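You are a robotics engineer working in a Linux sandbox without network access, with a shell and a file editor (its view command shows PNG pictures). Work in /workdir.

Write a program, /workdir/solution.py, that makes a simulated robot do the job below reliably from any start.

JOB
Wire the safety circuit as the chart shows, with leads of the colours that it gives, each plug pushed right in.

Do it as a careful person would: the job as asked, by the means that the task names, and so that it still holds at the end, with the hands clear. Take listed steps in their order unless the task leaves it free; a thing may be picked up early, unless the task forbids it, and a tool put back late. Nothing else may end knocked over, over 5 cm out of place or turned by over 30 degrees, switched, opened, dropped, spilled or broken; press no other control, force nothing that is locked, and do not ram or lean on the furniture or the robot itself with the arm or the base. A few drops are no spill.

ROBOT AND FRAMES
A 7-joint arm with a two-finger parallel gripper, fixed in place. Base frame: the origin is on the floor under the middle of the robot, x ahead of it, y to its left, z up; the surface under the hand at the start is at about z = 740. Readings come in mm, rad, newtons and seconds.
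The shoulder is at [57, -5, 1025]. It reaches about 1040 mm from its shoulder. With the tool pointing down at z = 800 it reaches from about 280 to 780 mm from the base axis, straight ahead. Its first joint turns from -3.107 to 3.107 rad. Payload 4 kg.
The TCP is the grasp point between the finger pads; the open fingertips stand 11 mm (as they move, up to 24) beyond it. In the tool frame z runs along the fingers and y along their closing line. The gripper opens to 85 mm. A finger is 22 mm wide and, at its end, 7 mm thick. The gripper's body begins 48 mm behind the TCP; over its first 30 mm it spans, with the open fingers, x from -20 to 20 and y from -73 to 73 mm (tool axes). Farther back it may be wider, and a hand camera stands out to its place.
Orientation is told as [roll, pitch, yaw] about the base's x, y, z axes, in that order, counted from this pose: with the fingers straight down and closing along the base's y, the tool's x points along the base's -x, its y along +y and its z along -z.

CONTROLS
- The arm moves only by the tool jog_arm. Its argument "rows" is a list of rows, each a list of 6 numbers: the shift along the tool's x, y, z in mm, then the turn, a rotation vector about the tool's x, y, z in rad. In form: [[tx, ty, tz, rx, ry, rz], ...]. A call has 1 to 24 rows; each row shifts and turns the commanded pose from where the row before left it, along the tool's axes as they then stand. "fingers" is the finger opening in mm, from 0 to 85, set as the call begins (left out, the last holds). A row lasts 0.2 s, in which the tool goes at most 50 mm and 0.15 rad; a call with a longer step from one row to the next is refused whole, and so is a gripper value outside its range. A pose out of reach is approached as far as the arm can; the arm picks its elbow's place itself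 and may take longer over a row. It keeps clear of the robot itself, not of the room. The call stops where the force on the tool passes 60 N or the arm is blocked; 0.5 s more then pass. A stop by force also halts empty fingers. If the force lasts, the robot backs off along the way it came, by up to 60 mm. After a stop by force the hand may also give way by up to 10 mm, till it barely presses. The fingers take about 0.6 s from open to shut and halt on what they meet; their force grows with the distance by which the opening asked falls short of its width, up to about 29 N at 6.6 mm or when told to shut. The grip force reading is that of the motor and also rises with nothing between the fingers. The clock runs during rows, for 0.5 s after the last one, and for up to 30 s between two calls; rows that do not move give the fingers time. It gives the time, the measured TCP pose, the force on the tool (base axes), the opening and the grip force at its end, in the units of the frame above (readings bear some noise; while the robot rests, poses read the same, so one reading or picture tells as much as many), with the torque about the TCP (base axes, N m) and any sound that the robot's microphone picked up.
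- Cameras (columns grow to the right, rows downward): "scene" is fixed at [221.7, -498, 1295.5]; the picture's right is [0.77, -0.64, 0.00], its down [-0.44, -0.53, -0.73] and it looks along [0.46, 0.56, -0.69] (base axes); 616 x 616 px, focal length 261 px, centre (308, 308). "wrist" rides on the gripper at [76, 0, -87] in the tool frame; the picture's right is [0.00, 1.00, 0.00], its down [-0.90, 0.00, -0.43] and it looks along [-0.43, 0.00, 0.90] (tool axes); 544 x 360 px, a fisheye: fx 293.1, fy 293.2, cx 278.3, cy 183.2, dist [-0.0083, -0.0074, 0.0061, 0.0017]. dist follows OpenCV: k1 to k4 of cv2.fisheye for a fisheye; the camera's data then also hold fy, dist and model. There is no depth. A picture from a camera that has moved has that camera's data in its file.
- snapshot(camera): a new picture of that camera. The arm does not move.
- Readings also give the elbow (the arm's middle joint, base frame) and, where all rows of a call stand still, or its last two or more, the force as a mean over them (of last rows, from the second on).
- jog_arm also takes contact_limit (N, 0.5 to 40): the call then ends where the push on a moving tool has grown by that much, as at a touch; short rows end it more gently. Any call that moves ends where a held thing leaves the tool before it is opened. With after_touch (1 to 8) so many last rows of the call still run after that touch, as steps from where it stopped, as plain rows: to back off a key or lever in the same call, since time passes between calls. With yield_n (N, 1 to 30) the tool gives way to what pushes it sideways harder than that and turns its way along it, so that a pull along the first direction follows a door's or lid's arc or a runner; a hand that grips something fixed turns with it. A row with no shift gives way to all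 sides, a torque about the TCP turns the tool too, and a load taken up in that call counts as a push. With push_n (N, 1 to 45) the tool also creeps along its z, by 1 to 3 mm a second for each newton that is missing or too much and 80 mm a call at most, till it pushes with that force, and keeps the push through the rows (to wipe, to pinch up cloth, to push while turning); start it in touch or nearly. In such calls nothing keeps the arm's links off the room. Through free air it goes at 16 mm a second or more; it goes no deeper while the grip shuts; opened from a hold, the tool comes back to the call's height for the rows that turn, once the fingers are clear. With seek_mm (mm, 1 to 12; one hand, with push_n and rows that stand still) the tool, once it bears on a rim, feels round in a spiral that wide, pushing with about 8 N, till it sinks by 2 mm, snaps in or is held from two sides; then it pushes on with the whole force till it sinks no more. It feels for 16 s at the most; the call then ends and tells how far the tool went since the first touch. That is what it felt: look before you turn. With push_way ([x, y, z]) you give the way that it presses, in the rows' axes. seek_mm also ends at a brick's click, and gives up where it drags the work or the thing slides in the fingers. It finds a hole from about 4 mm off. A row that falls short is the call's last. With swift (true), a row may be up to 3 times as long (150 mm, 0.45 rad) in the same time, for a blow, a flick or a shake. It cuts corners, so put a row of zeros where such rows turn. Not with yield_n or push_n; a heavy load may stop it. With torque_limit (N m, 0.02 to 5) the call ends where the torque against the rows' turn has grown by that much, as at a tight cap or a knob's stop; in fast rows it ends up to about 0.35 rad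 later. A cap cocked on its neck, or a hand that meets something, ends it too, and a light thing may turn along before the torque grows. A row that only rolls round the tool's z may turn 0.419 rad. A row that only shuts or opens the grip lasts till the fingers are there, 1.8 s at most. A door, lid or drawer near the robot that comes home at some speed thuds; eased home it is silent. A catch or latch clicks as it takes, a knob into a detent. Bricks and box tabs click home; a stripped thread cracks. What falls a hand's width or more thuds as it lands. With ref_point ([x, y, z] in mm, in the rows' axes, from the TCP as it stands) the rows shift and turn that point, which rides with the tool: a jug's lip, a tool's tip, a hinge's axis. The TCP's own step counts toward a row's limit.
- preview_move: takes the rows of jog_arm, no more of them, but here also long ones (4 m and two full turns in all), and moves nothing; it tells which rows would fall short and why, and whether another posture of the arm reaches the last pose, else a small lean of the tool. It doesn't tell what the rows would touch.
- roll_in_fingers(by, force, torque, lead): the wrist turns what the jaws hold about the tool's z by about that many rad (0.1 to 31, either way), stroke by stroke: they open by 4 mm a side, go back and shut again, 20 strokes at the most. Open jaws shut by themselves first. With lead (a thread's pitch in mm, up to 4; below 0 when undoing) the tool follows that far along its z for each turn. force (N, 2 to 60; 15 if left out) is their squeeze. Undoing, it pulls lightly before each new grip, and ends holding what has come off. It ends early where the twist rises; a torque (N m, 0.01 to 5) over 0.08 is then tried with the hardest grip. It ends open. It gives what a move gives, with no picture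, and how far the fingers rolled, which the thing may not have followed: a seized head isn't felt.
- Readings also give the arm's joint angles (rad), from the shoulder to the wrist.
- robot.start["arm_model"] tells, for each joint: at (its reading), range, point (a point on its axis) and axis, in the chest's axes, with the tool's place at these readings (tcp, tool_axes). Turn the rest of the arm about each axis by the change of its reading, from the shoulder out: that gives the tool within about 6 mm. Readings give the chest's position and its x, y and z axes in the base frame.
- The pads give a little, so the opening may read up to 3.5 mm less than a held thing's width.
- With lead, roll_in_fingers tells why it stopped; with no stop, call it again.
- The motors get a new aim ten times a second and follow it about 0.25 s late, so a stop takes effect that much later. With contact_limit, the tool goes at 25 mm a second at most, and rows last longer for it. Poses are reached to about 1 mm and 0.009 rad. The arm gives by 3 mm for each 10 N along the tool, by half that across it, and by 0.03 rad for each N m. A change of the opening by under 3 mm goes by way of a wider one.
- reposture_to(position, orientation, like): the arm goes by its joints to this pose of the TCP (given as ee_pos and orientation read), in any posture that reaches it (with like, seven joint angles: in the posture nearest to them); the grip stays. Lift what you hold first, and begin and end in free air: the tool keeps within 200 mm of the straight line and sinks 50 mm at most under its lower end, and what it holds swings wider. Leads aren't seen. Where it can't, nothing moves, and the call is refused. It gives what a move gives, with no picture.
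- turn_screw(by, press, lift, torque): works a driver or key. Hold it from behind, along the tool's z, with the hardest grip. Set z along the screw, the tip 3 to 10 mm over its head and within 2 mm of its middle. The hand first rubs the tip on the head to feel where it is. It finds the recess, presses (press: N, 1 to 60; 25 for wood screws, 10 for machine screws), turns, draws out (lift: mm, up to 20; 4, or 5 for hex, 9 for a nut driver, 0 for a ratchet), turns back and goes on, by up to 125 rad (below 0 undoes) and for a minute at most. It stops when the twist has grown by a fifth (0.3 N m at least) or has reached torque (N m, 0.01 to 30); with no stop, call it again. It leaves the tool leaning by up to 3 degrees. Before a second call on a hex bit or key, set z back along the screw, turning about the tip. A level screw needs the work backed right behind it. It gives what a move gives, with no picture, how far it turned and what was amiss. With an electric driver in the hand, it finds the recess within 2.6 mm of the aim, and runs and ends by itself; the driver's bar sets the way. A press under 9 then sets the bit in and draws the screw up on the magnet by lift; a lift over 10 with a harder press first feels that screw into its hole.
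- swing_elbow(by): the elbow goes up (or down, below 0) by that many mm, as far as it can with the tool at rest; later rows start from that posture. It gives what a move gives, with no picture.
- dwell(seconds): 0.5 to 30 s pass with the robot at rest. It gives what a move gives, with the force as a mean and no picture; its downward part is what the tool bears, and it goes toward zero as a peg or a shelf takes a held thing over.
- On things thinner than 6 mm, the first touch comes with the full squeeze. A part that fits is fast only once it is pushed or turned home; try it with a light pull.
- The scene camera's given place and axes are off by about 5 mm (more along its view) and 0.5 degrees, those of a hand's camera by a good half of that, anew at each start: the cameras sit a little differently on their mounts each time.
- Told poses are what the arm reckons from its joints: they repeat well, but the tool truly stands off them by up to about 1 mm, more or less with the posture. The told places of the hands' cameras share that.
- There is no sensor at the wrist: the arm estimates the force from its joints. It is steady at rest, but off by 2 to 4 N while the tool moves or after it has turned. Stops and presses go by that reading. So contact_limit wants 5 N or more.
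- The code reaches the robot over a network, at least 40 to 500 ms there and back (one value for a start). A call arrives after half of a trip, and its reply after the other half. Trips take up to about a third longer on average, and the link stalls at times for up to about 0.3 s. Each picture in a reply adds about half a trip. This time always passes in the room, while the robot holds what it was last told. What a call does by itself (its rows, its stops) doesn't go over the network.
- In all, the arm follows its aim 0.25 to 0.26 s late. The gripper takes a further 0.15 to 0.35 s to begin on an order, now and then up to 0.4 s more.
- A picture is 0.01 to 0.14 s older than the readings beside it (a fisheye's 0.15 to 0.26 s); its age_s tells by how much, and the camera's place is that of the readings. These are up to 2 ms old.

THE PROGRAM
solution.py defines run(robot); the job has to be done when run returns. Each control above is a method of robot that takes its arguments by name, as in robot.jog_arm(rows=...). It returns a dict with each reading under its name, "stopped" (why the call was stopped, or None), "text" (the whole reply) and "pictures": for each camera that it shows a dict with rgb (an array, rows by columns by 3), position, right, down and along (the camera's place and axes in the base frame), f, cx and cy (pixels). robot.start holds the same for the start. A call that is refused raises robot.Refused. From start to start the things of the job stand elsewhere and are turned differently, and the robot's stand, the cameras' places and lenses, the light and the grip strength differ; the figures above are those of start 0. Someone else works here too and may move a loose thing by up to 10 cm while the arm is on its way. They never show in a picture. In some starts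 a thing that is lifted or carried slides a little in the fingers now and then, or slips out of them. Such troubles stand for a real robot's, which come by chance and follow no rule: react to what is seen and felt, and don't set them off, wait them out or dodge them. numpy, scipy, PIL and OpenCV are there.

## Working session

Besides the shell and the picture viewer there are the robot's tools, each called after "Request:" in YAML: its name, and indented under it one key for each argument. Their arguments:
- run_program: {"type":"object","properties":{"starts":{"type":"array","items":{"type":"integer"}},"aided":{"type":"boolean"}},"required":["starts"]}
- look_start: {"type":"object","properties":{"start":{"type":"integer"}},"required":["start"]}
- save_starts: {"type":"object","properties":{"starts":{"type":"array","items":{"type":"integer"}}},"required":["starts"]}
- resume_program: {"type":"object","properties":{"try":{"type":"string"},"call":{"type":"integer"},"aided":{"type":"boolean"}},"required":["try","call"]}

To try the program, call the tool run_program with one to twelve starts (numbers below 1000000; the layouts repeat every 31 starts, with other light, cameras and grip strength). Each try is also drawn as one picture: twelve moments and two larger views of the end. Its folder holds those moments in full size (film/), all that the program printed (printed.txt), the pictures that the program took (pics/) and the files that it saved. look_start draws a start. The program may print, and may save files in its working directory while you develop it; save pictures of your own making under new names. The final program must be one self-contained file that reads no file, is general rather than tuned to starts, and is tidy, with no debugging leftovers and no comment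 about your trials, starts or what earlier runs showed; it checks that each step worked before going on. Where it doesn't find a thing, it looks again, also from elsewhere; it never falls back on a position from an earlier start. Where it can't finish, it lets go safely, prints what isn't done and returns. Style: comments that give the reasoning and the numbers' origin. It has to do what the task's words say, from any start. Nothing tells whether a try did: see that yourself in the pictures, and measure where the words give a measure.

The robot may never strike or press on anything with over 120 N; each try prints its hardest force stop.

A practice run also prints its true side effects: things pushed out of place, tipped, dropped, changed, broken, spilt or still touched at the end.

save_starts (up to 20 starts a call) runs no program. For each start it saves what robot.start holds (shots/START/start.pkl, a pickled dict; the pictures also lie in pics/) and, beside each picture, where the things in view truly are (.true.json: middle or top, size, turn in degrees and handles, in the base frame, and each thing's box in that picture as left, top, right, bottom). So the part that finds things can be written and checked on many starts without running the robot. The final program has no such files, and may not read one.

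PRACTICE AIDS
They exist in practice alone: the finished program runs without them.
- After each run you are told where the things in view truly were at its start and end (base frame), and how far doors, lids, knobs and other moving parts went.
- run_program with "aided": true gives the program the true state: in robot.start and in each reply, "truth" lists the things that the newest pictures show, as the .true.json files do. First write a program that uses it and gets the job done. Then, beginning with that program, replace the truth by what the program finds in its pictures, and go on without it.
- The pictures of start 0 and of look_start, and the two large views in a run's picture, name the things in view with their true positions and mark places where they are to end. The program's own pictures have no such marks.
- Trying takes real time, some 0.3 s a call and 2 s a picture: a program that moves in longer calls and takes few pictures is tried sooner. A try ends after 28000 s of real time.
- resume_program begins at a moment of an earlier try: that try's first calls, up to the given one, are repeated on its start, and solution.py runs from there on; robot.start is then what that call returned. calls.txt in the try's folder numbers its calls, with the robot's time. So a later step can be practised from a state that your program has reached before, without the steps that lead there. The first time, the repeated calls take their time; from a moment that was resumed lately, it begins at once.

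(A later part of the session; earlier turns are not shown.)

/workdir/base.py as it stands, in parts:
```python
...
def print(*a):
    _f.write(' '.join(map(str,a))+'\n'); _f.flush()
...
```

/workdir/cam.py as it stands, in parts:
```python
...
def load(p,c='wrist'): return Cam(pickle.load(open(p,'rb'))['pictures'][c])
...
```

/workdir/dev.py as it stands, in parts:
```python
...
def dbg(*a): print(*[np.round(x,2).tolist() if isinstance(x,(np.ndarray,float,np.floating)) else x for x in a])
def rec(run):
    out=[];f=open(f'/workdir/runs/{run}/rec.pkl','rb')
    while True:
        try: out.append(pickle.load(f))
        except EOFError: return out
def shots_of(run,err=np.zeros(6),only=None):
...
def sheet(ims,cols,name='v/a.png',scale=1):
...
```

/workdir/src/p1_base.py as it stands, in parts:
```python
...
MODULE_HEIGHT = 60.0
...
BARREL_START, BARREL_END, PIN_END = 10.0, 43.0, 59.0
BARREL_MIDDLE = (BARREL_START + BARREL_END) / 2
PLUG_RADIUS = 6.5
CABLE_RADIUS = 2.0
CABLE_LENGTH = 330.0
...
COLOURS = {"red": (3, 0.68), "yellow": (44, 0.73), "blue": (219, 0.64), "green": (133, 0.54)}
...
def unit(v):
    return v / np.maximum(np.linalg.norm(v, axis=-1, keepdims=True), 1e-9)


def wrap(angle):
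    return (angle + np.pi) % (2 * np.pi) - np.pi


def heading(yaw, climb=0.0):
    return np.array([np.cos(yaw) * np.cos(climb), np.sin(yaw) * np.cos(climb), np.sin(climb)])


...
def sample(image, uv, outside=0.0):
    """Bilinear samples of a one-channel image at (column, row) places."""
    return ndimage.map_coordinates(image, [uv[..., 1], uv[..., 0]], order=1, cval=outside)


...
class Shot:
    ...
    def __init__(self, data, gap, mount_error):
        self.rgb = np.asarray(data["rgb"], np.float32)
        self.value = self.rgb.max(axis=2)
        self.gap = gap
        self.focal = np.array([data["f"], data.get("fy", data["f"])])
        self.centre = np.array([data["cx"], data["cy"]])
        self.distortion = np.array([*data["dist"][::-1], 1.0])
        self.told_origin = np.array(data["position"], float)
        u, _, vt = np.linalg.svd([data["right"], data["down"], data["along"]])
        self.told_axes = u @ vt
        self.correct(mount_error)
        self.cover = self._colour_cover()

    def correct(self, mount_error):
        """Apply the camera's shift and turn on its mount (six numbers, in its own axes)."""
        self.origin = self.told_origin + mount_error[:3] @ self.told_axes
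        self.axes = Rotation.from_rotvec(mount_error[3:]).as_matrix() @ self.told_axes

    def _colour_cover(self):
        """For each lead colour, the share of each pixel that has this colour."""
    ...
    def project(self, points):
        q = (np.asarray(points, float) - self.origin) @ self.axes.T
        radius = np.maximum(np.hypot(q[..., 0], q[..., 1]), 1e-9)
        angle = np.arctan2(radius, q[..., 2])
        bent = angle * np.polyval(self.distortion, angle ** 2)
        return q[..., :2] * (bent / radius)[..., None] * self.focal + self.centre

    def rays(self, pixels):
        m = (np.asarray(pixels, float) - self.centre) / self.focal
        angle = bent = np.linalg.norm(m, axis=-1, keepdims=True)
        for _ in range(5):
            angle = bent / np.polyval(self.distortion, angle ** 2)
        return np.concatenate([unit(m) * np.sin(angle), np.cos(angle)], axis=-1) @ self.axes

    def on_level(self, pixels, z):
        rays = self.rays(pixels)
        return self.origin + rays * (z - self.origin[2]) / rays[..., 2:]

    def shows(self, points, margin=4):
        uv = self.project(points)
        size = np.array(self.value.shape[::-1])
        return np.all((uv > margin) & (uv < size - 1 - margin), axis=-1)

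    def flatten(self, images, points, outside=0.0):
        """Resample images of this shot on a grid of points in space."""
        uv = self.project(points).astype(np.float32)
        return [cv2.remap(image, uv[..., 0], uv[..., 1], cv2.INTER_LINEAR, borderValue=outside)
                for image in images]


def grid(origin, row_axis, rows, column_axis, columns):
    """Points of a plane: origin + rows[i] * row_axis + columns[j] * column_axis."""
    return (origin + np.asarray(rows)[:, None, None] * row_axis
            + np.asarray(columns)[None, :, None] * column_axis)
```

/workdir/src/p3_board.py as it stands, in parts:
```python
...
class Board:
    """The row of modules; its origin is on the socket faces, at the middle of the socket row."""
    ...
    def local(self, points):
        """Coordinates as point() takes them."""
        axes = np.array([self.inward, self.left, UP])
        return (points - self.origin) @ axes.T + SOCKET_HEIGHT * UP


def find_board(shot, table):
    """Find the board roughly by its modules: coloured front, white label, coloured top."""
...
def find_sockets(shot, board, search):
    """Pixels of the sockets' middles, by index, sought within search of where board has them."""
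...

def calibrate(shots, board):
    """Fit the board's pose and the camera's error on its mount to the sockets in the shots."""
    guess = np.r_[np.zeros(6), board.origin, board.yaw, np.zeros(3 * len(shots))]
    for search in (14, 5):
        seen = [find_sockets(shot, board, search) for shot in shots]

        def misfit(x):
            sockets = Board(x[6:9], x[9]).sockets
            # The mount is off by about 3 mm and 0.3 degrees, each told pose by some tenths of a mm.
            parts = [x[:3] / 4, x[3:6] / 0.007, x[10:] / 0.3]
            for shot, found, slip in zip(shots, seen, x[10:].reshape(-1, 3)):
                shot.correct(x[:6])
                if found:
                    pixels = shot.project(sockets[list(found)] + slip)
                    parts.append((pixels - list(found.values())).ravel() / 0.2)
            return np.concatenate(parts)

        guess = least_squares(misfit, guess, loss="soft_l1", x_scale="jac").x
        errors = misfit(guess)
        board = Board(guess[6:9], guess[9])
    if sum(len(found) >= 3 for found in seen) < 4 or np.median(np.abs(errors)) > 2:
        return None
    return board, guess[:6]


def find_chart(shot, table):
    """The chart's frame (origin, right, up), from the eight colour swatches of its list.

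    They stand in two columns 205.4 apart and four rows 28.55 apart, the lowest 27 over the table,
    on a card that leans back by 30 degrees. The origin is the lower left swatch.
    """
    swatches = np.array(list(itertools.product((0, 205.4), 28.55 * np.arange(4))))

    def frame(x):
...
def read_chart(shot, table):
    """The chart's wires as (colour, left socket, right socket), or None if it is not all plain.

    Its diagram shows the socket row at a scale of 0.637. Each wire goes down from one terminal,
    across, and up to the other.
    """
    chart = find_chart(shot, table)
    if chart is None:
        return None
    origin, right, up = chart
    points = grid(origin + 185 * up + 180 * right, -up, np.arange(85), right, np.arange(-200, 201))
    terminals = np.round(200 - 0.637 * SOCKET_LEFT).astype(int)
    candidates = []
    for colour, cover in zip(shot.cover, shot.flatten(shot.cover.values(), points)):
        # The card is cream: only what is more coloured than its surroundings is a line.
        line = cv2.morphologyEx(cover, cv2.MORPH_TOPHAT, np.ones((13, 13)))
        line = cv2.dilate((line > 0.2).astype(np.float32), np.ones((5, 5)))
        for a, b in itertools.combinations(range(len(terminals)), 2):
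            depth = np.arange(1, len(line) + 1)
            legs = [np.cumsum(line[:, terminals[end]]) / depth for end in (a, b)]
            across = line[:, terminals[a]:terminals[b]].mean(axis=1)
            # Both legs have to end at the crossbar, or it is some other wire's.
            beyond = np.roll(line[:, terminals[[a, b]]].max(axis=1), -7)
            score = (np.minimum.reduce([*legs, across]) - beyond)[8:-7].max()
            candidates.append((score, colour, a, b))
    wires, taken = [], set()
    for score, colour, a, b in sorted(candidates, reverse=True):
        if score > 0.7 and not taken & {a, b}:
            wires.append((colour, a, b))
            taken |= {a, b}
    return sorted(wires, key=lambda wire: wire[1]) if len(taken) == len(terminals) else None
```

```bash
cd /workdir; sed 's/    wires, taken = \[\], set()/    print([round(float(c[0]),2) for c in sorted(candidates,reverse=True)[:11]])\n&/' src/p3_board.py > /tmp/p3.py; python -c "
from dev import *
exec(open('/tmp/p3.py').read())
L=[];cal={}
for n in (0,1,3,9,10,13):
    s=list(shots_of(f'006_start{n}').values());b=find_board(s[0],740.);b,e=calibrate(s,b);cal[n]=(b.origin,b.yaw,e)
    dbg(n,b.origin,np.degrees(b.yaw),e[:3],np.degrees(e[3:]))
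    print(find_chart(s[1],b.table) is not None, read_chart(s[1],b.table) is not None)
    v=np.max([x.value/np.median(x.value) for x in s],0)*140
    c=s[0];p,R=c.tool
    for sg in (-1,1):
        im,=c.flatten([v.astype(np.float32)],grid(p+R[:,1]*42.5*sg,R[:,2],np.arange(-10,20,.125),R[:,0],np.arange(-16,16,.125)))
        im=np.dstack([np.clip(im,0,255)]*3).astype(np.uint8).copy();cv2.rectangle(im,(40,-5),(216,168),(255,0,0));L.append(im)
pickle.dump(cal,open('cal.pkl','wb'))
sheet(L[::2]+L[1::2],6)
"
```

```text
0 [644.18, 1.26, 774.71] 0.09 [-0.33, -0.29, 2.86] [-0.17, -0.04, 0.11]
[1.0, 1.0, 1.0, 0.98, 0.98, 0.97, 0.92, 0.9, 0.86, 0.86, 0.68]
True True
1 [642.68, 49.55, 774.58] 0.02 [-1.29, 1.78, -2.24] [-0.02, -0.19, 0.17]
[1.0, 1.0, 1.0, 0.98, 0.97, 0.93, 0.89, 0.86, 0.86, 0.86, 0.71]
True True
3 [644.17, -48.87, 775.32] 0.03 [2.45, -0.93, 0.74] [-0.03, -0.05, 0.15]
[1.0, 1.0, 1.0, 0.98, 0.98, 0.95, 0.93, 0.89, 0.86, 0.86, 0.68]
True True
9 [643.75, 99.52, 775.19] 0.01 [-0.29, 0.56, 5.52] [0.05, 0.14, 0.28]
[1.0, 1.0, 1.0, 0.99, 0.98, 0.97, 0.93, 0.93, 0.9, 0.9, 0.71]
True False
10 [693.13, 100.23, 774.93] 0.03 [-2.02, 2.49, 0.18] [0.2, 0.17, 0.03]
[1.0, 1.0, 1.0, 0.98, 0.97, 0.96, 0.89, 0.87, 0.87, 0.87, 0.69]
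True True
13 [745.27, 0.6, 775.46] -0.04 [-1.08, 1.73, -0.02] [0.08, 0.24, -0.05]
[1.0, 1.0, 1.0, 0.98, 0.96, 0.94, 0.83, 0.79, 0.79, 0.79, 0.71]
True True
```

View /workdir/v/a.png

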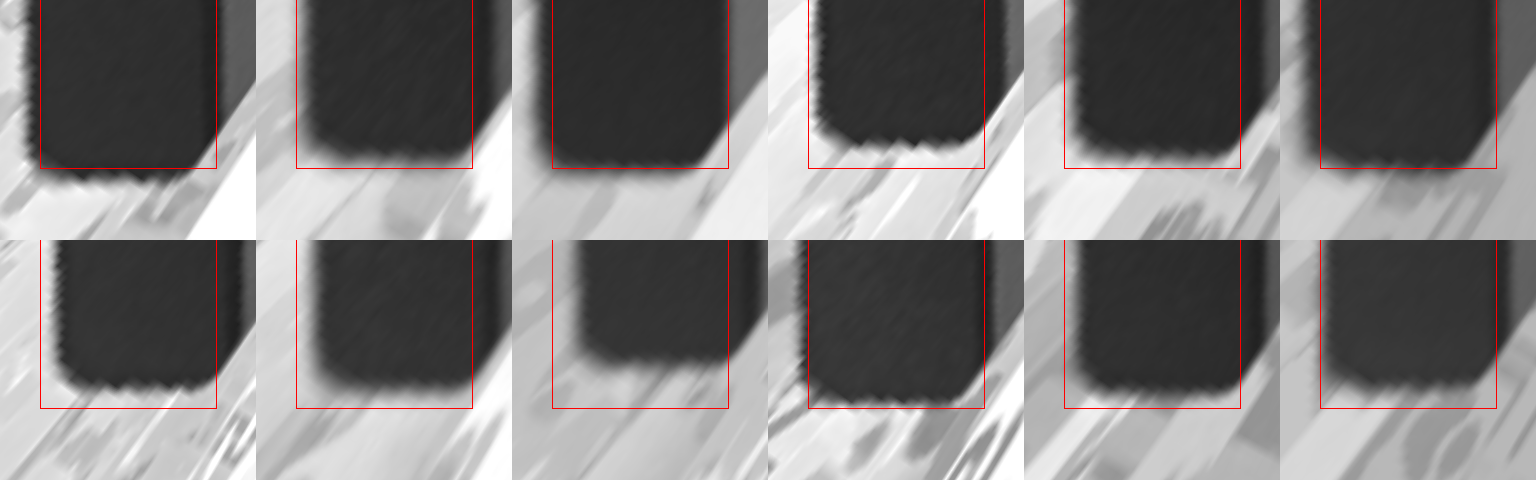

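```bash
cd /workdir; python - <<'EOF'
s=open('src/p3_board.py').read()
a=s.index('def calibrate');b=s.index('def find_chart')
s=s[:a]+'''def find_pad_edges(shots):
    """Points on the open pads' outline: where they are, where they show, and the edges' normals."""
    shot = shots[0]
    # The dark fingers stay put in the picture while the background changes.
    lightest = np.max([each.value / np.median(each.value) for each in shots], axis=0).clip(0, 1)
    edges = [((-6, 42.5, 10.8), (5, 42.5, 10.8)),           # the pad's end, in the tool's axes
             ((-10.2, 42.5, 6), (-10.2, 42.5, -10)),        # its far side
             ((11, 44.5, 7.0), (11, 48, 7.0))]              # its near corner
    position, axes = shot.tool
    points = np.array([np.linspace(*edge, 6) * [1, side, 1] for edge in edges for side in (1, -1)])
    points = position + points @ axes.T
    pixels = shot.project(points)
    normals = unit(np.gradient(pixels, axis=1))[..., ::-1] * [1, -1]
    offsets = np.arange(-7, 7, 0.1)
    profiles = sample(lightest, pixels[:, :, None] + offsets[:, None] * normals[:, :, None])
    steepness = np.abs(ndimage.gaussian_filter1d(profiles, 7, order=1))
    found = pixels + offsets[steepness.argmax(axis=-1), None] * normals
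    return points, found, normals


def calibrate(shots, board):
    """Fit the board's pose and the camera's error on its mount to the sockets and the pads."""
    guess = np.r_[np.zeros(6), board.origin, board.yaw, np.zeros(3 * len(shots))]
    # The pads are so near that they can only be found once the mount is roughly known.
    for search, pad_weight in ((14, 0), (5, 2), (5, 2)):
        seen = [find_sockets(shot, board, search) for shot in shots]
        pad_points, pad_pixels, pad_normals = find_pad_edges(shots)

        def misfit(x):
            sockets = Board(x[6:9], x[9]).sockets
            # The mount is off by about 3 mm and 0.3 degrees, each told pose by some tenths of a mm.
            parts = [x[:3] / 4, x[3:6] / 0.007, x[10:] / 0.3]
            for shot, found, slip in zip(shots, seen, x[10:].reshape(-1, 3)):
                shot.correct(x[:6])
                if found:
                    pixels = shot.project(sockets[list(found)] + slip)
                    parts.append((pixels - list(found.values())).ravel() / 0.2)
            off_edge = np.sum((shots[0].project(pad_points) - pad_pixels) * pad_normals, axis=-1)
            return np.concatenate(parts + [pad_weight * off_edge.ravel()])

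        guess = least_squares(misfit, guess, loss="soft_l1", x_scale="jac").x
        errors = misfit(guess)
        board = Board(guess[6:9], guess[9])
    if sum(len(found) >= 3 for found in seen) < 4 or np.median(np.abs(errors)) > 2:
        return None
    return board, guess[:6]


'''+s[b:]
a=s.index('            depth = np.arange(1');b=s.index('            candidates.append')
s=s[:a]+'''            first, last = terminals[a], terminals[b]
            drawn = np.minimum(line[:, first:last].mean(axis=1), legs[:, [first, last]].min(axis=1))
            # A line that runs on past a corner is some other wire's, crossing there.
            runs_on = np.maximum.reduce([below[:, first], below[:, last],
                                         line[:, first - 15:first - 4].mean(axis=1),
                                         line[:, last + 5:last + 16].mean(axis=1)])
            score = (drawn - runs_on)[8:-10].max()
'''+s[b:]
s=s.replace('''        for a, b in itertools.combinations(range(len(terminals))''','''        legs = np.cumsum(line, axis=0) / np.arange(1, len(line) + 1)[:, None]
        below = np.roll(ndimage.uniform_filter1d(line, 11, axis=0), -10, axis=0)
        for a, b in itertools.combinations(range(len(terminals))''').replace('np.arange(85), right','np.arange(90), right').replace('score > 0.7 and not','score > 0.6 and not')
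open('src/p3_board.py','w').write(s)
EOF
sed 's/    wires, taken = \[\], set()/    print([round(float(c[0]),2) for c in sorted(candidates,reverse=True)[:11]])\n&/; s/    if sum(len(found) >= 3/    dbg(errors[-36:].reshape(6,6).mean(1)\/2,np.median(abs(errors)))\n&/' src/p3_board.py > /tmp/p3.py; python -c "
from dev import *
exec(open('/tmp/p3.py').read())
L=[];cal={}
for n in (0,1,3,9,10,13):
    s=list(shots_of(f'006_start{n}').values());b=find_board(s[0],740.);b,e=calibrate(s[:7],b);cal[n]=(b.origin,b.yaw,e)
    dbg(n,b.origin,np.degrees(b.yaw),e[:3],np.degrees(e[3:]))
    read_chart(s[1],b.table)
    if n in (1,3,9): L+=[x.rgb for x in s[7:]]
pickle.dump(cal,open('cal.pkl','wb'))
sheet(L,4,scale=.8)
"
```

```text
[0.29, -0.31, 0.36, -0.42, -0.13, 0.2] 0.19
0 [644.11, 0.46, 774.57] 0.06 [-1.18, -0.37, 2.97] [-0.18, -0.03, 0.09]
[1.0, 1.0, 1.0, 0.98, 0.98, 0.92, 0.9, 0.88, 0.54, 0.53, 0.5]
[0.27, -0.28, 0.07, -0.07, 0.04, 0.35] 0.19
1 [644.15, 49.31, 773.46] -0.05 [-1.46, 2.41, -0.32] [-0.05, -0.14, 0.11]
[1.0, 1.0, 1.0, 0.98, 0.97, 0.88, 0.86, 0.84, 0.64, 0.54, 0.52]
[0.35, -0.12, 0.25, -0.13, -0.09, 0.19] 0.19
3 [644.82, -49.84, 773.4] -0.1 [1.47, -1.56, 2.67] [-0.1, 0.05, 0.05]
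[1.0, 1.0, 1.0, 0.98, 0.98, 0.95, 0.9, 0.89, 0.54, 0.53, 0.53]
[0.34, -0.25, 0.55, -0.28, -0.09, 0.23] 0.24
9 [643.75, 100.21, 773.82] 0.03 [0.2, -0.29, 6.65] [0.06, 0.14, 0.29]
[1.0, 1.0, 1.0, 0.99, 0.98, 0.97, 0.93, 0.9, 0.69, 0.58, 0.52]
[0.38, -0.5, 0.11, -0.23, -0.18, 0.16] 0.22
10 [694.13, 100.05, 774.13] 0.01 [-2.05, 2.95, 1.56] [0.16, 0.18, 0.02]
[1.0, 1.0, 1.0, 0.98, 0.97, 0.96, 0.89, 0.87, 0.53, 0.5, 0.5]
[0.21, -0.13, 0.34, -0.31, 0.17, 0.37] 0.19
13 [744.56, 0.1, 774.39] -0.02 [-1.7, 0.45, 0.28] [0.09, 0.23, -0.04]
[1.0, 1.0, 1.0, 0.98, 0.96, 0.94, 0.83, 0.79, 0.53, 0.51, 0.51]
```

View /workdir/v/a.png

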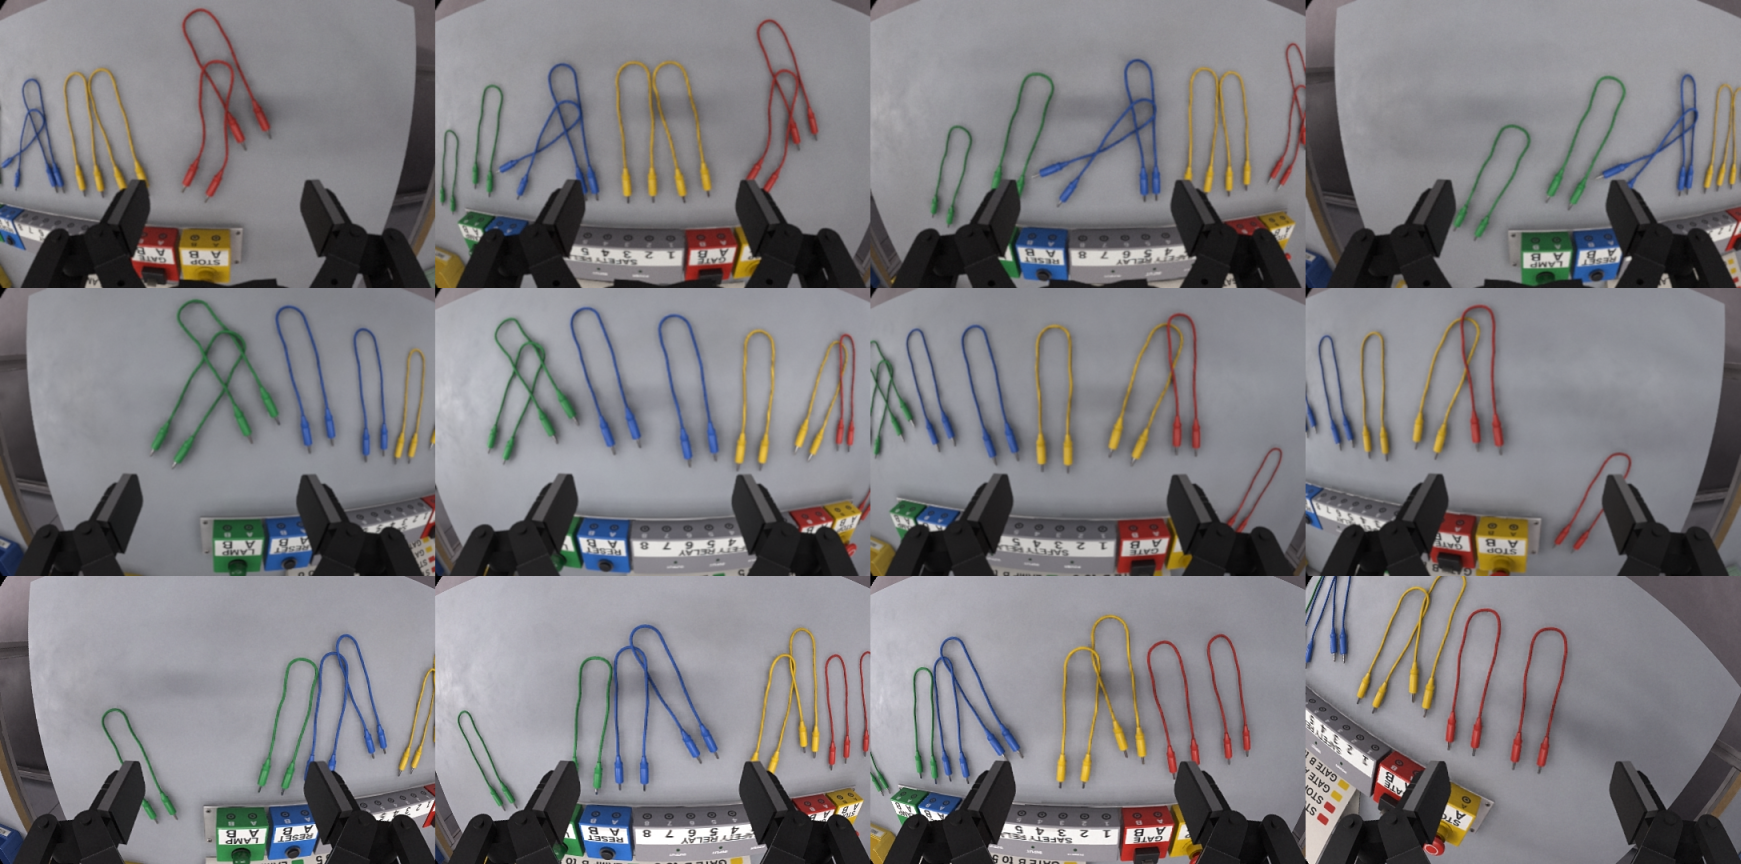

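```bash
cd /workdir
python - <<'EOF'
s=open('src/p1_base.py').read()
s=s.replace('''        self.cover = self._colour_cover()
''','''        self.cover = self._colour_cover()
        self.coloured = sum(self.cover.values())
        # The gripper is black and has no fine parts.
        dark = (self.value < 0.42 * np.median(self.value)) & (self.coloured < 0.5)
        self.hidden = ndimage.binary_dilation(ndimage.binary_opening(dark, iterations=4),
                                              iterations=8).astype(np.float32)
''')
open('src/p1_base.py','w').write(s)
EOF
cat > src/p4_leads.py <<'EOF'
# ---------------------------------------------------------------- plugs and cables

@dataclass(eq=False)
class Plug:
    colour: str
    middle: np.ndarray          # of the barrel
    yaw: float                  # where the pin points
    climb: float = 0.0
    socket: int = None          # the one that it sits in
    support: float = 0.0        # the share of its outline that the pictures showed
    cable: np.ndarray = None    # points along its cable, from the boot on

    @property
    def axis(self):
        return heading(self.yaw, self.climb)

    def at(self, along):
        return self.middle + np.multiply.outer(np.asarray(along) - BARREL_MIDDLE, self.axis)

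    def distance(self, other):
        ends = [0, PIN_END]
        return np.linalg.norm(self.at(ends) - other.at(ends), axis=1).mean()


def outline(plug, eye):
    """The coloured body's outline seen from eye: points, outward normals and weights."""
    axis, sight = plug.axis, unit(eye - plug.middle)
    side = unit(np.cross(axis, sight))
    # Of each round edge, this half shows farther toward the pin than the edge's middle.
    bulge = np.cross(side, axis) * np.sign((plug.at(BARREL_END) - eye) @ axis)
    rear_bulge = np.cross(side, axis) * np.sign((plug.at(BARREL_START) - eye) @ axis)
    parts = []
    for way in (side, -side):
        parts += [(plug.at(s) + (3.1 + 0.16 * s) * way, way, 1) for s in (2, 4, 6)]
        parts += [(plug.at(s) + PLUG_RADIUS * way, way, 1) for s in (12, 14, *range(19, 42, 3))]
        for t in (5.5, 6.0):
            shoulder = plug.at(BARREL_START) + t * way - np.sqrt(PLUG_RADIUS ** 2 - t * t) * rear_bulge
            parts.append((shoulder, way - axis, 1.5))
        for t in (0.8, 2.4, 4.0):
            rim = plug.at(BARREL_END) + t * way + np.sqrt(PLUG_RADIUS ** 2 - t * t) * bulge
            parts.append((rim, axis, 1.5))
    return [np.array(column) for column in zip(*parts)]


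def find_edges(shot, plug, reach):
    """The edges within reach (mm) of a plug's outline: pixels, normals and how distinct they are."""
    points, outward, _ = outline(plug, shot.origin)
    pixels = shot.project(points)
    normals = unit(shot.project(points + 0.1 * outward) - pixels)
    reach = max(2.0, reach * shot.focal[0] / np.linalg.norm(plug.middle - shot.origin))
    offsets = np.arange(-reach - 3, reach + 3, 0.125)
    places = pixels[:, None] + offsets[:, None] * normals[:, None]
    own = sample(shot.cover[plug.colour], places)
    brightness = sample(shot.value, places, 1.0)
    inside = np.roll(own, 12, axis=1)
    fading = -ndimage.gaussian_filter1d(own, 6, order=1) * 8
    # Against something of the same colour, only the shading tells where the plug ends.
    shading = np.abs(ndimage.gaussian_filter1d(np.log(brightness + 10), 6, order=1)) * 8
    strength = (fading + shading * np.roll(own, -12, axis=1)) * (inside > 0.5)
    best = (strength * (1 - 0.5 * (offsets / reach) ** 2) * (np.abs(offsets) <= reach)).argmax(axis=1)
    distinct = np.clip(strength[np.arange(len(best)), best] / 0.15 - 0.2, 0, 1)
    return pixels + offsets[best, None] * normals, normals, distinct * shot.shows(points)


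def fit_plug(shots, guess, prior):
    """Lay a plug's outline on the edges in the shots. prior(plug) gives further misfits."""
    def posed(x):
        return Plug(guess.colour, x[:3].copy(), wrap(x[3]), x[4])

    def off_edges(plug):
        for shot, (pixels, normals, distinct) in zip(shots, edges):
            points, _, weights = outline(plug, shot.origin)
            yield np.sum((shot.project(points) - pixels) * normals, axis=1), distinct, weights

    def misfit(x):
        # Edges more than about half a pixel off count less and less: they are something else's.
        parts = [np.sign(off) * np.sqrt(np.log1p((off / 0.6) ** 2)) * distinct * weights
                 for off, distinct, weights in off_edges(posed(x))]
        return np.concatenate(parts + [prior(posed(x))])

    x = np.r_[guess.middle, guess.yaw, guess.climb]
    for reach in (3.5, 2.0, 1.2):
        edges = [find_edges(shot, posed(x), reach) for shot in shots]
        x = least_squares(misfit, x, x_scale=[1, 1, 1, 0.05, 0.05], max_nfev=12, ftol=1e-3).x
    plug = posed(x)
    plug.support = min(np.mean(distinct * (np.abs(off) < 1.2)) for off, distinct, _ in off_edges(plug))
    return plug


def lying_on(table):
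    """The prior for a loose plug: likely flat on the table, but maybe on top of something."""
    def prior(plug):
        above = plug.at([BARREL_START, BARREL_END])[:, 2] - table - PLUG_RADIUS
        return np.where(above < 0, 2 * above, 2 * np.sqrt(np.log1p(above ** 2)))
    return prior


def plug_likeness(shot, colour, middles, axes):
    """How well plugs at these places explain the colours in the shot (1 at best)."""
    own = shot.cover[colour]
    own_or_covered = np.maximum(own, 0.75 * np.minimum(shot.coloured, 1))
    sight = unit(middles - shot.origin)
    side = unit(np.cross(axes, sight))
    slant = np.abs(np.sum(axes * sight, axis=1))
    overhang = (PLUG_RADIUS * slant / np.sqrt(1.0001 - slant ** 2))[:, None]

    def mean(image, alongs, asides, shift=0.0):
        along, aside = np.array(list(itertools.product(alongs, asides)), float).T
        points = (middles[:, None] + (along - BARREL_MIDDLE + shift)[..., None] * axes[:, None]
                  + aside[:, None] * side[:, None])
        return sample(image, shot.project(points)).mean(axis=1)

    barrel = mean(own_or_covered, range(12, 42, 4), (-4.3, 0, 4.3))
    boot = mean(own_or_covered, (-3, 1, 4, 7), (-1, 1))
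    flanks = mean(own, range(13, 42, 7), (-9, 9))
    shoulders = mean(own, (1, 5), (-7, 7), -0.5 * overhang)
    ahead = mean(own, (46, 50), (-4, 0, 4), overhang)
    return 2.0 * barrel + 0.6 * boot - 0.5 * flanks - 0.3 * shoulders - 0.5 * ahead - 1.6


def behind_board(shot, board, points):
    """Whether the board stands at, or in the line of sight to, these points."""
    shares = np.linspace(0, 1, 5)[:, None, None]
    top = board.table + 2 * MODULE_HEIGHT
    along = shares * (top - points[:, 2:]) / (shot.origin[2] - points[:, 2:])
    inward, left, height = np.moveaxis(board.local(points + along * (shot.origin - points)), -1, 0)
    front = np.where(height > MODULE_HEIGHT + 5, 35, -2)
    return np.any((inward > front) & (np.abs(left) < 316), axis=0)


def find_plugs(shot, board, colour, seated):
    """The loose plugs of a colour in a shot, the most convincing first."""
    own = shot.cover[colour]
    rows, columns = np.nonzero(cv2.blur(own, (3, 3)) > 0.6)
    pixels = np.c_[columns, rows]
    pixels = pixels[shot.rays(pixels)[:, 2] < -0.6]
    spots = np.unique(np.round(shot.on_level(pixels, board.table + PLUG_RADIUS) / 2) * 2, axis=0)
    spots[:, 2] = board.table + PLUG_RADIUS
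    spots = spots[~behind_board(shot, board, spots)]
    for plug in seated:
        image = shot.on_level(shot.project(plug.at(range(0, 50, 3))), board.table + PLUG_RADIUS)
        spots = spots[cKDTree(image).query(spots)[0] > 9]
    # A barrel is wider than a cable and narrower than a bin.
    ring = np.array([heading(angle) for angle in np.linspace(0, 2 * np.pi, 36, endpoint=False)])
    inner = sample(np.minimum(shot.coloured, 1), shot.project(spots[:, None] + 4.3 * ring[::3]))
    outer = sample(own, shot.project(spots[:, None] + 22 * ring[::2]))
    spots = spots[(inner.mean(axis=1) > 0.8) & (outer.mean(axis=1) < 0.6)]
    middles, axes = np.repeat(spots, len(ring), axis=0), np.tile(ring, (len(spots), 1))
    likeness = plug_likeness(shot, colour, middles, axes)
    plugs = []
    for _ in range(12):
        if likeness.max(initial=0) < 0.3:
            break
        best = likeness.argmax()
        guess = Plug(colour, middles[best], np.arctan2(axes[best, 1], axes[best, 0]))
        plug = fit_plug([shot], guess, lying_on(board.table))
        spent = (np.linalg.norm(middles - guess.middle, axis=1) < 8) & (axes @ guess.axis > 0.8)
        if plug.support + likeness[best] > 0.95:
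            plugs.append((plug.support + likeness[best], plug))
            body = cKDTree(plug.at(range(4, 41, 2)))
            for along in (-12, 0, 12):
                spent |= body.query(middles + along * axes)[0] < 9
        likeness[spent] = 0
    return [plug for _, plug in sorted(plugs, key=lambda scored: -scored[0])]


def trace_cable(shot, table, start, ends):
    """Follow the cable from a plug, by a beam search over smooth curves on its colour.

    Returns the cheapest curve as (cost, points) for each plug in ends that one of the right length
    reaches, and the cheapest first half of a cable.
    """
    step, beam = 5.0, 1200
    turns = np.radians([-40, -26, -15, -8, -3, 0, 3, 8, 15, 26, 40])
    own = cv2.GaussianBlur(shot.cover[start.colour], (0, 0), 0.7)
    # Under another cable, behind the fingers or outside the picture, it may or may not be there.
    unknown = 0.55
    maybe = np.maximum(np.minimum(cv2.GaussianBlur(shot.coloured, (0, 0), 0.7), 1), shot.hidden)
    toll = (1 - np.maximum(own, unknown * maybe)) ** 2
    for plug in (start, *ends):
        if plug.socket is None:
            first, last = np.round(shot.project(plug.at([15, 38]))).astype(int).tolist()
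            width = 2 * PLUG_RADIUS * shot.focal[0] / np.linalg.norm(plug.middle - shot.origin)
            cv2.line(toll, first, last, (1 - unknown) ** 2, max(1, int(width)))

    def height(travelled):
        """From a raised plug the cable sinks to the table within about 130 mm."""
        floor = table + CABLE_RADIUS + 1
        return floor + (start.at(0)[2] - floor) * (1 + np.cos(min(travelled / 130, 1) * np.pi)) / 2

    def curve(index):
        points = []
        for places, parents in reversed(history):
            points.append(places[index])
            index = parents[index]
        return np.array(points[::-1])

    places, headings, costs = start.at([0]), np.array([start.yaw + np.pi]), np.zeros(1)
    history, arrivals, first_half = [(places, [0])], {}, None
    for travelled in np.arange(step, CABLE_LENGTH + 45, step):
        parents = np.repeat(np.arange(len(costs)), len(turns))
        headings = (headings[:, None] + turns).ravel()
        places = places[parents] + step * np.c_[np.cos(headings), np.sin(headings), 0 * headings]
        places[:, 2] = height(travelled)
        costs = ((costs[:, None] + 3 * turns ** 2).ravel()
                 + 3 * sample(toll, shot.project(places), (1 - unknown) ** 2))
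        order = np.argsort(costs)[:5 * beam]
        cells = np.c_[places[order, :2] / 1.5, wrap(headings[order]) / 0.12].round() @ [1e6, 1e2, 1]
        keep = order[np.sort(np.unique(cells, return_index=True)[1])[:beam]]
        places, headings, costs = places[keep], headings[keep], costs[keep]
        history.append((places, parents[keep]))
        if first_half is None and travelled > CABLE_LENGTH / 2:
            first_half = curve(0)
        for end in ends if travelled > CABLE_LENGTH - 45 else ():
            boot = shot.on_level(shot.project(end.at(0)), height(travelled))
            miss = np.linalg.norm(places - boot, axis=1)
            total = (costs + (miss / 4) ** 2 + 2 * wrap(headings - end.yaw) ** 2
                     + ((travelled - CABLE_LENGTH) / 12) ** 2 + 1e3 * (miss > 8))
            if total.min() < arrivals.get(end, [1e3])[0]:
                arrivals[end] = total.min(), curve(total.argmin())
    return arrivals, first_half


EOF
cat >> dev.py <<'EOF'
BGR={'red':(255,255,0),'yellow':(255,0,255),'blue':(0,255,255),'green':(255,128,0)}
def draw(s,plugs=(),curves=(),k=2):
    im=cv2.resize(s.rgb,None,fx=k,fy=k,interpolation=cv2.INTER_CUBIC).clip(0,255).astype(np.uint8)
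    px=lambda P:np.round((s.project(P)+.5)*k-.5).astype(np.int32)
    for p in plugs:
        for q in px(outline(p,s.origin)[0]): cv2.circle(im,tuple(q.tolist()),1 if k>2 else 0,BGR[p.colour],-1)
        cv2.circle(im,tuple(px(p.at(PIN_END)).tolist()),2,BGR[p.colour],-1)
    for i,c in enumerate(curves): cv2.polylines(im,[px(c)],False,[(255,255,255),(0,0,0)][i%2],1)
    return im
EOF
cat > t1.py <<'EOF'
from dev import *
import time
cal=pickle.load(open('cal.pkl','rb'));L=[]
for n,ks in ((1,(7,9)),(3,(7,9)),(9,(8,9))):
    o,y,e=cal[n];b=Board(o,y);S=list(shots_of(f'006_start{n}',e).values())
    for k in ks:
        s=S[k];P=[];C=[]
        for col in COLOURS:
            t=time.time();ps=find_plugs(s,b,col,[]);t1=time.time();P+=ps;txt=''
            if len(ps)>=3:
              for i,p in enumerate(ps):
                a,h=trace_cable(s,b.table,p,[q for q in ps if q is not p])
                txt+=f' {i}:'+','.join('%d=%.0f/%d'%(ps.index(q),v[0],5*len(v[1])-5) for q,v in a.items())
                if a:
                    q=min(a,key=lambda q:a[q][0])
                    if ps.index(q)>i:C.append(a[q][1])
            err=[]
            for p in ps:
                T=[x for x in s.truth if x['name']==col+' plug']
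                if T:
                    d=min((p.at(29.5)-x['centre'] for x in T),key=np.linalg.norm)
                    if np.linalg.norm(d)<15:err.append(d)
            if ps: dbg(n,k,col,np.array([p.support for p in ps]),txt,np.abs(err).max(0) if err else '',t1-t,time.time()-t1)
        L.append(draw(s,P,C,k=2)[:560])
sheet(L,2,scale=.85)
EOF
python t1.py
```

```text
1 7 red [1.0, 1.0, 1.0, 0.8600000143051147]  0:2=8/335 1:3=8/330 2:0=8/335 3:1=9/330 [1.2, 1.75, 0.1] 0.23 0.62
1 7 yellow [1.0, 1.0, 1.0, 0.8299999833106995]  0:3=16/330,2=27/330 1:3=15/330 2:0=25/335,1=24/340 3:0=16/330,1=15/330 [5.0, 2.35, 0.1] 0.28 0.62
1 7 blue [1.0, 0.9700000286102295]  [1.89, 0.82, 0.04] 0.13 0.0
1 9 red [1.0, 1.0, 0.5299999713897705]  0: 1: 2: [1.59, 10.46, 0.05] 0.23 0.45
1 9 yellow [1.0, 1.0, 1.0]  0:2=16/335 1:2=15/330 2:1=15/330,0=16/335 [0.71, 2.09, 0.02] 0.22 0.46
1 9 blue [1.0, 1.0, 1.0, 1.0]  0:1=16/305,3=10/340,2=26/370 1:0=16/300,3=15/305,2=11/340 2:0=25/370,1=11/340 3:1=15/305,0=10/340 [1.26, 1.65, 0.08] 0.24 0.64
1 9 green [1.0, 1.0, 0.9200000166893005]  0:1=66/345 1:0=65/345 2:  0.21 0.47
3 7 yellow [1.0, 1.0]  [0.67, 2.73, 0.06] 0.13 0.0
3 7 blue [1.0, 1.0, 1.0, 1.0]  0:1=13/340 1:0=13/340 2:3=27/340 3:2=27/345 [0.77, 2.1, 0.13] 0.23 0.63
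3 7 green [1.0, 1.0, 1.0, 1.0]  0:3=25/290,2=11/340,1=24/365 1:2=23/290,3=13/340,0=24/365 2:1=23/290,3=11/315,0=11/345 3:0=24/290,2=12/315,1=13/340  0.21 0.65
3 9 red [1.0, 1.0, 1.0]  0:1=10/330 1:0=10/330 2: [6.59, 1.31, 0.17] 0.2 0.46
3 9 yellow [1.0, 1.0, 1.0, 1.0]  0:1=9/335 1:0=9/335 2:3=10/335 3:2=10/335 [0.88, 1.3, 0.06] 0.26 0.65
3 9 blue [1.0, 1.0, 1.0, 1.0]  0:1=22/340 1:0=22/340 2:3=53/340 3:2=53/340 [1.39, 1.51, 0.1] 0.22 0.64
3 9 green [1.0, 1.0]   0.14 0.0
9 8 red [1.0, 1.0]  [1.11, 0.54, 0.37] 0.14 0.0
9 8 yellow [1.0, 1.0, 1.0, 0.6399999856948853]  0:1=10/335 1:0=9/335,2=24/370 2:1=24/370 3: [7.33, 1.25, 0.58] 0.3 0.69
9 8 blue [1.0, 1.0, 1.0, 1.0]  0:1=6/345,2=15/365,3=18/370 1:3=6/320,0=6/345 2:3=6/340,0=15/365 3:1=5/320,2=6/345,0=19/370 [1.11, 0.85, 0.32] 0.24 0.72
9 8 green [1.0, 1.0, 1.0]  0: 1:2=32/340 2:1=32/340  0.18 0.47
9 9 red [1.0, 1.0, 1.0, 0.8899999856948853]  0:1=5/335 1:0=5/335 2:3=4/335 3:2=4/335 [1.46, 1.01, 0.36] 0.25 0.64
9 9 yellow [1.0, 1.0, 1.0, 1.0]  0:3=14/295,1=3/335 1:0=3/335 2:3=3/335 3:0=14/295,2=3/335 [1.03, 0.52, 0.59] 0.25 0.64
9 9 blue [1.0, 1.0, 1.0, 1.0]  0:1=8/345,2=22/370,3=20/370 1:2=10/315,0=8/345 2:1=10/315,3=10/340,0=21/370 3:2=10/340,0=19/370 [0.79, 0.78, 0.35] 0.23 0.65
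9 9 green [1.0, 1.0]   0.12 0.0
```

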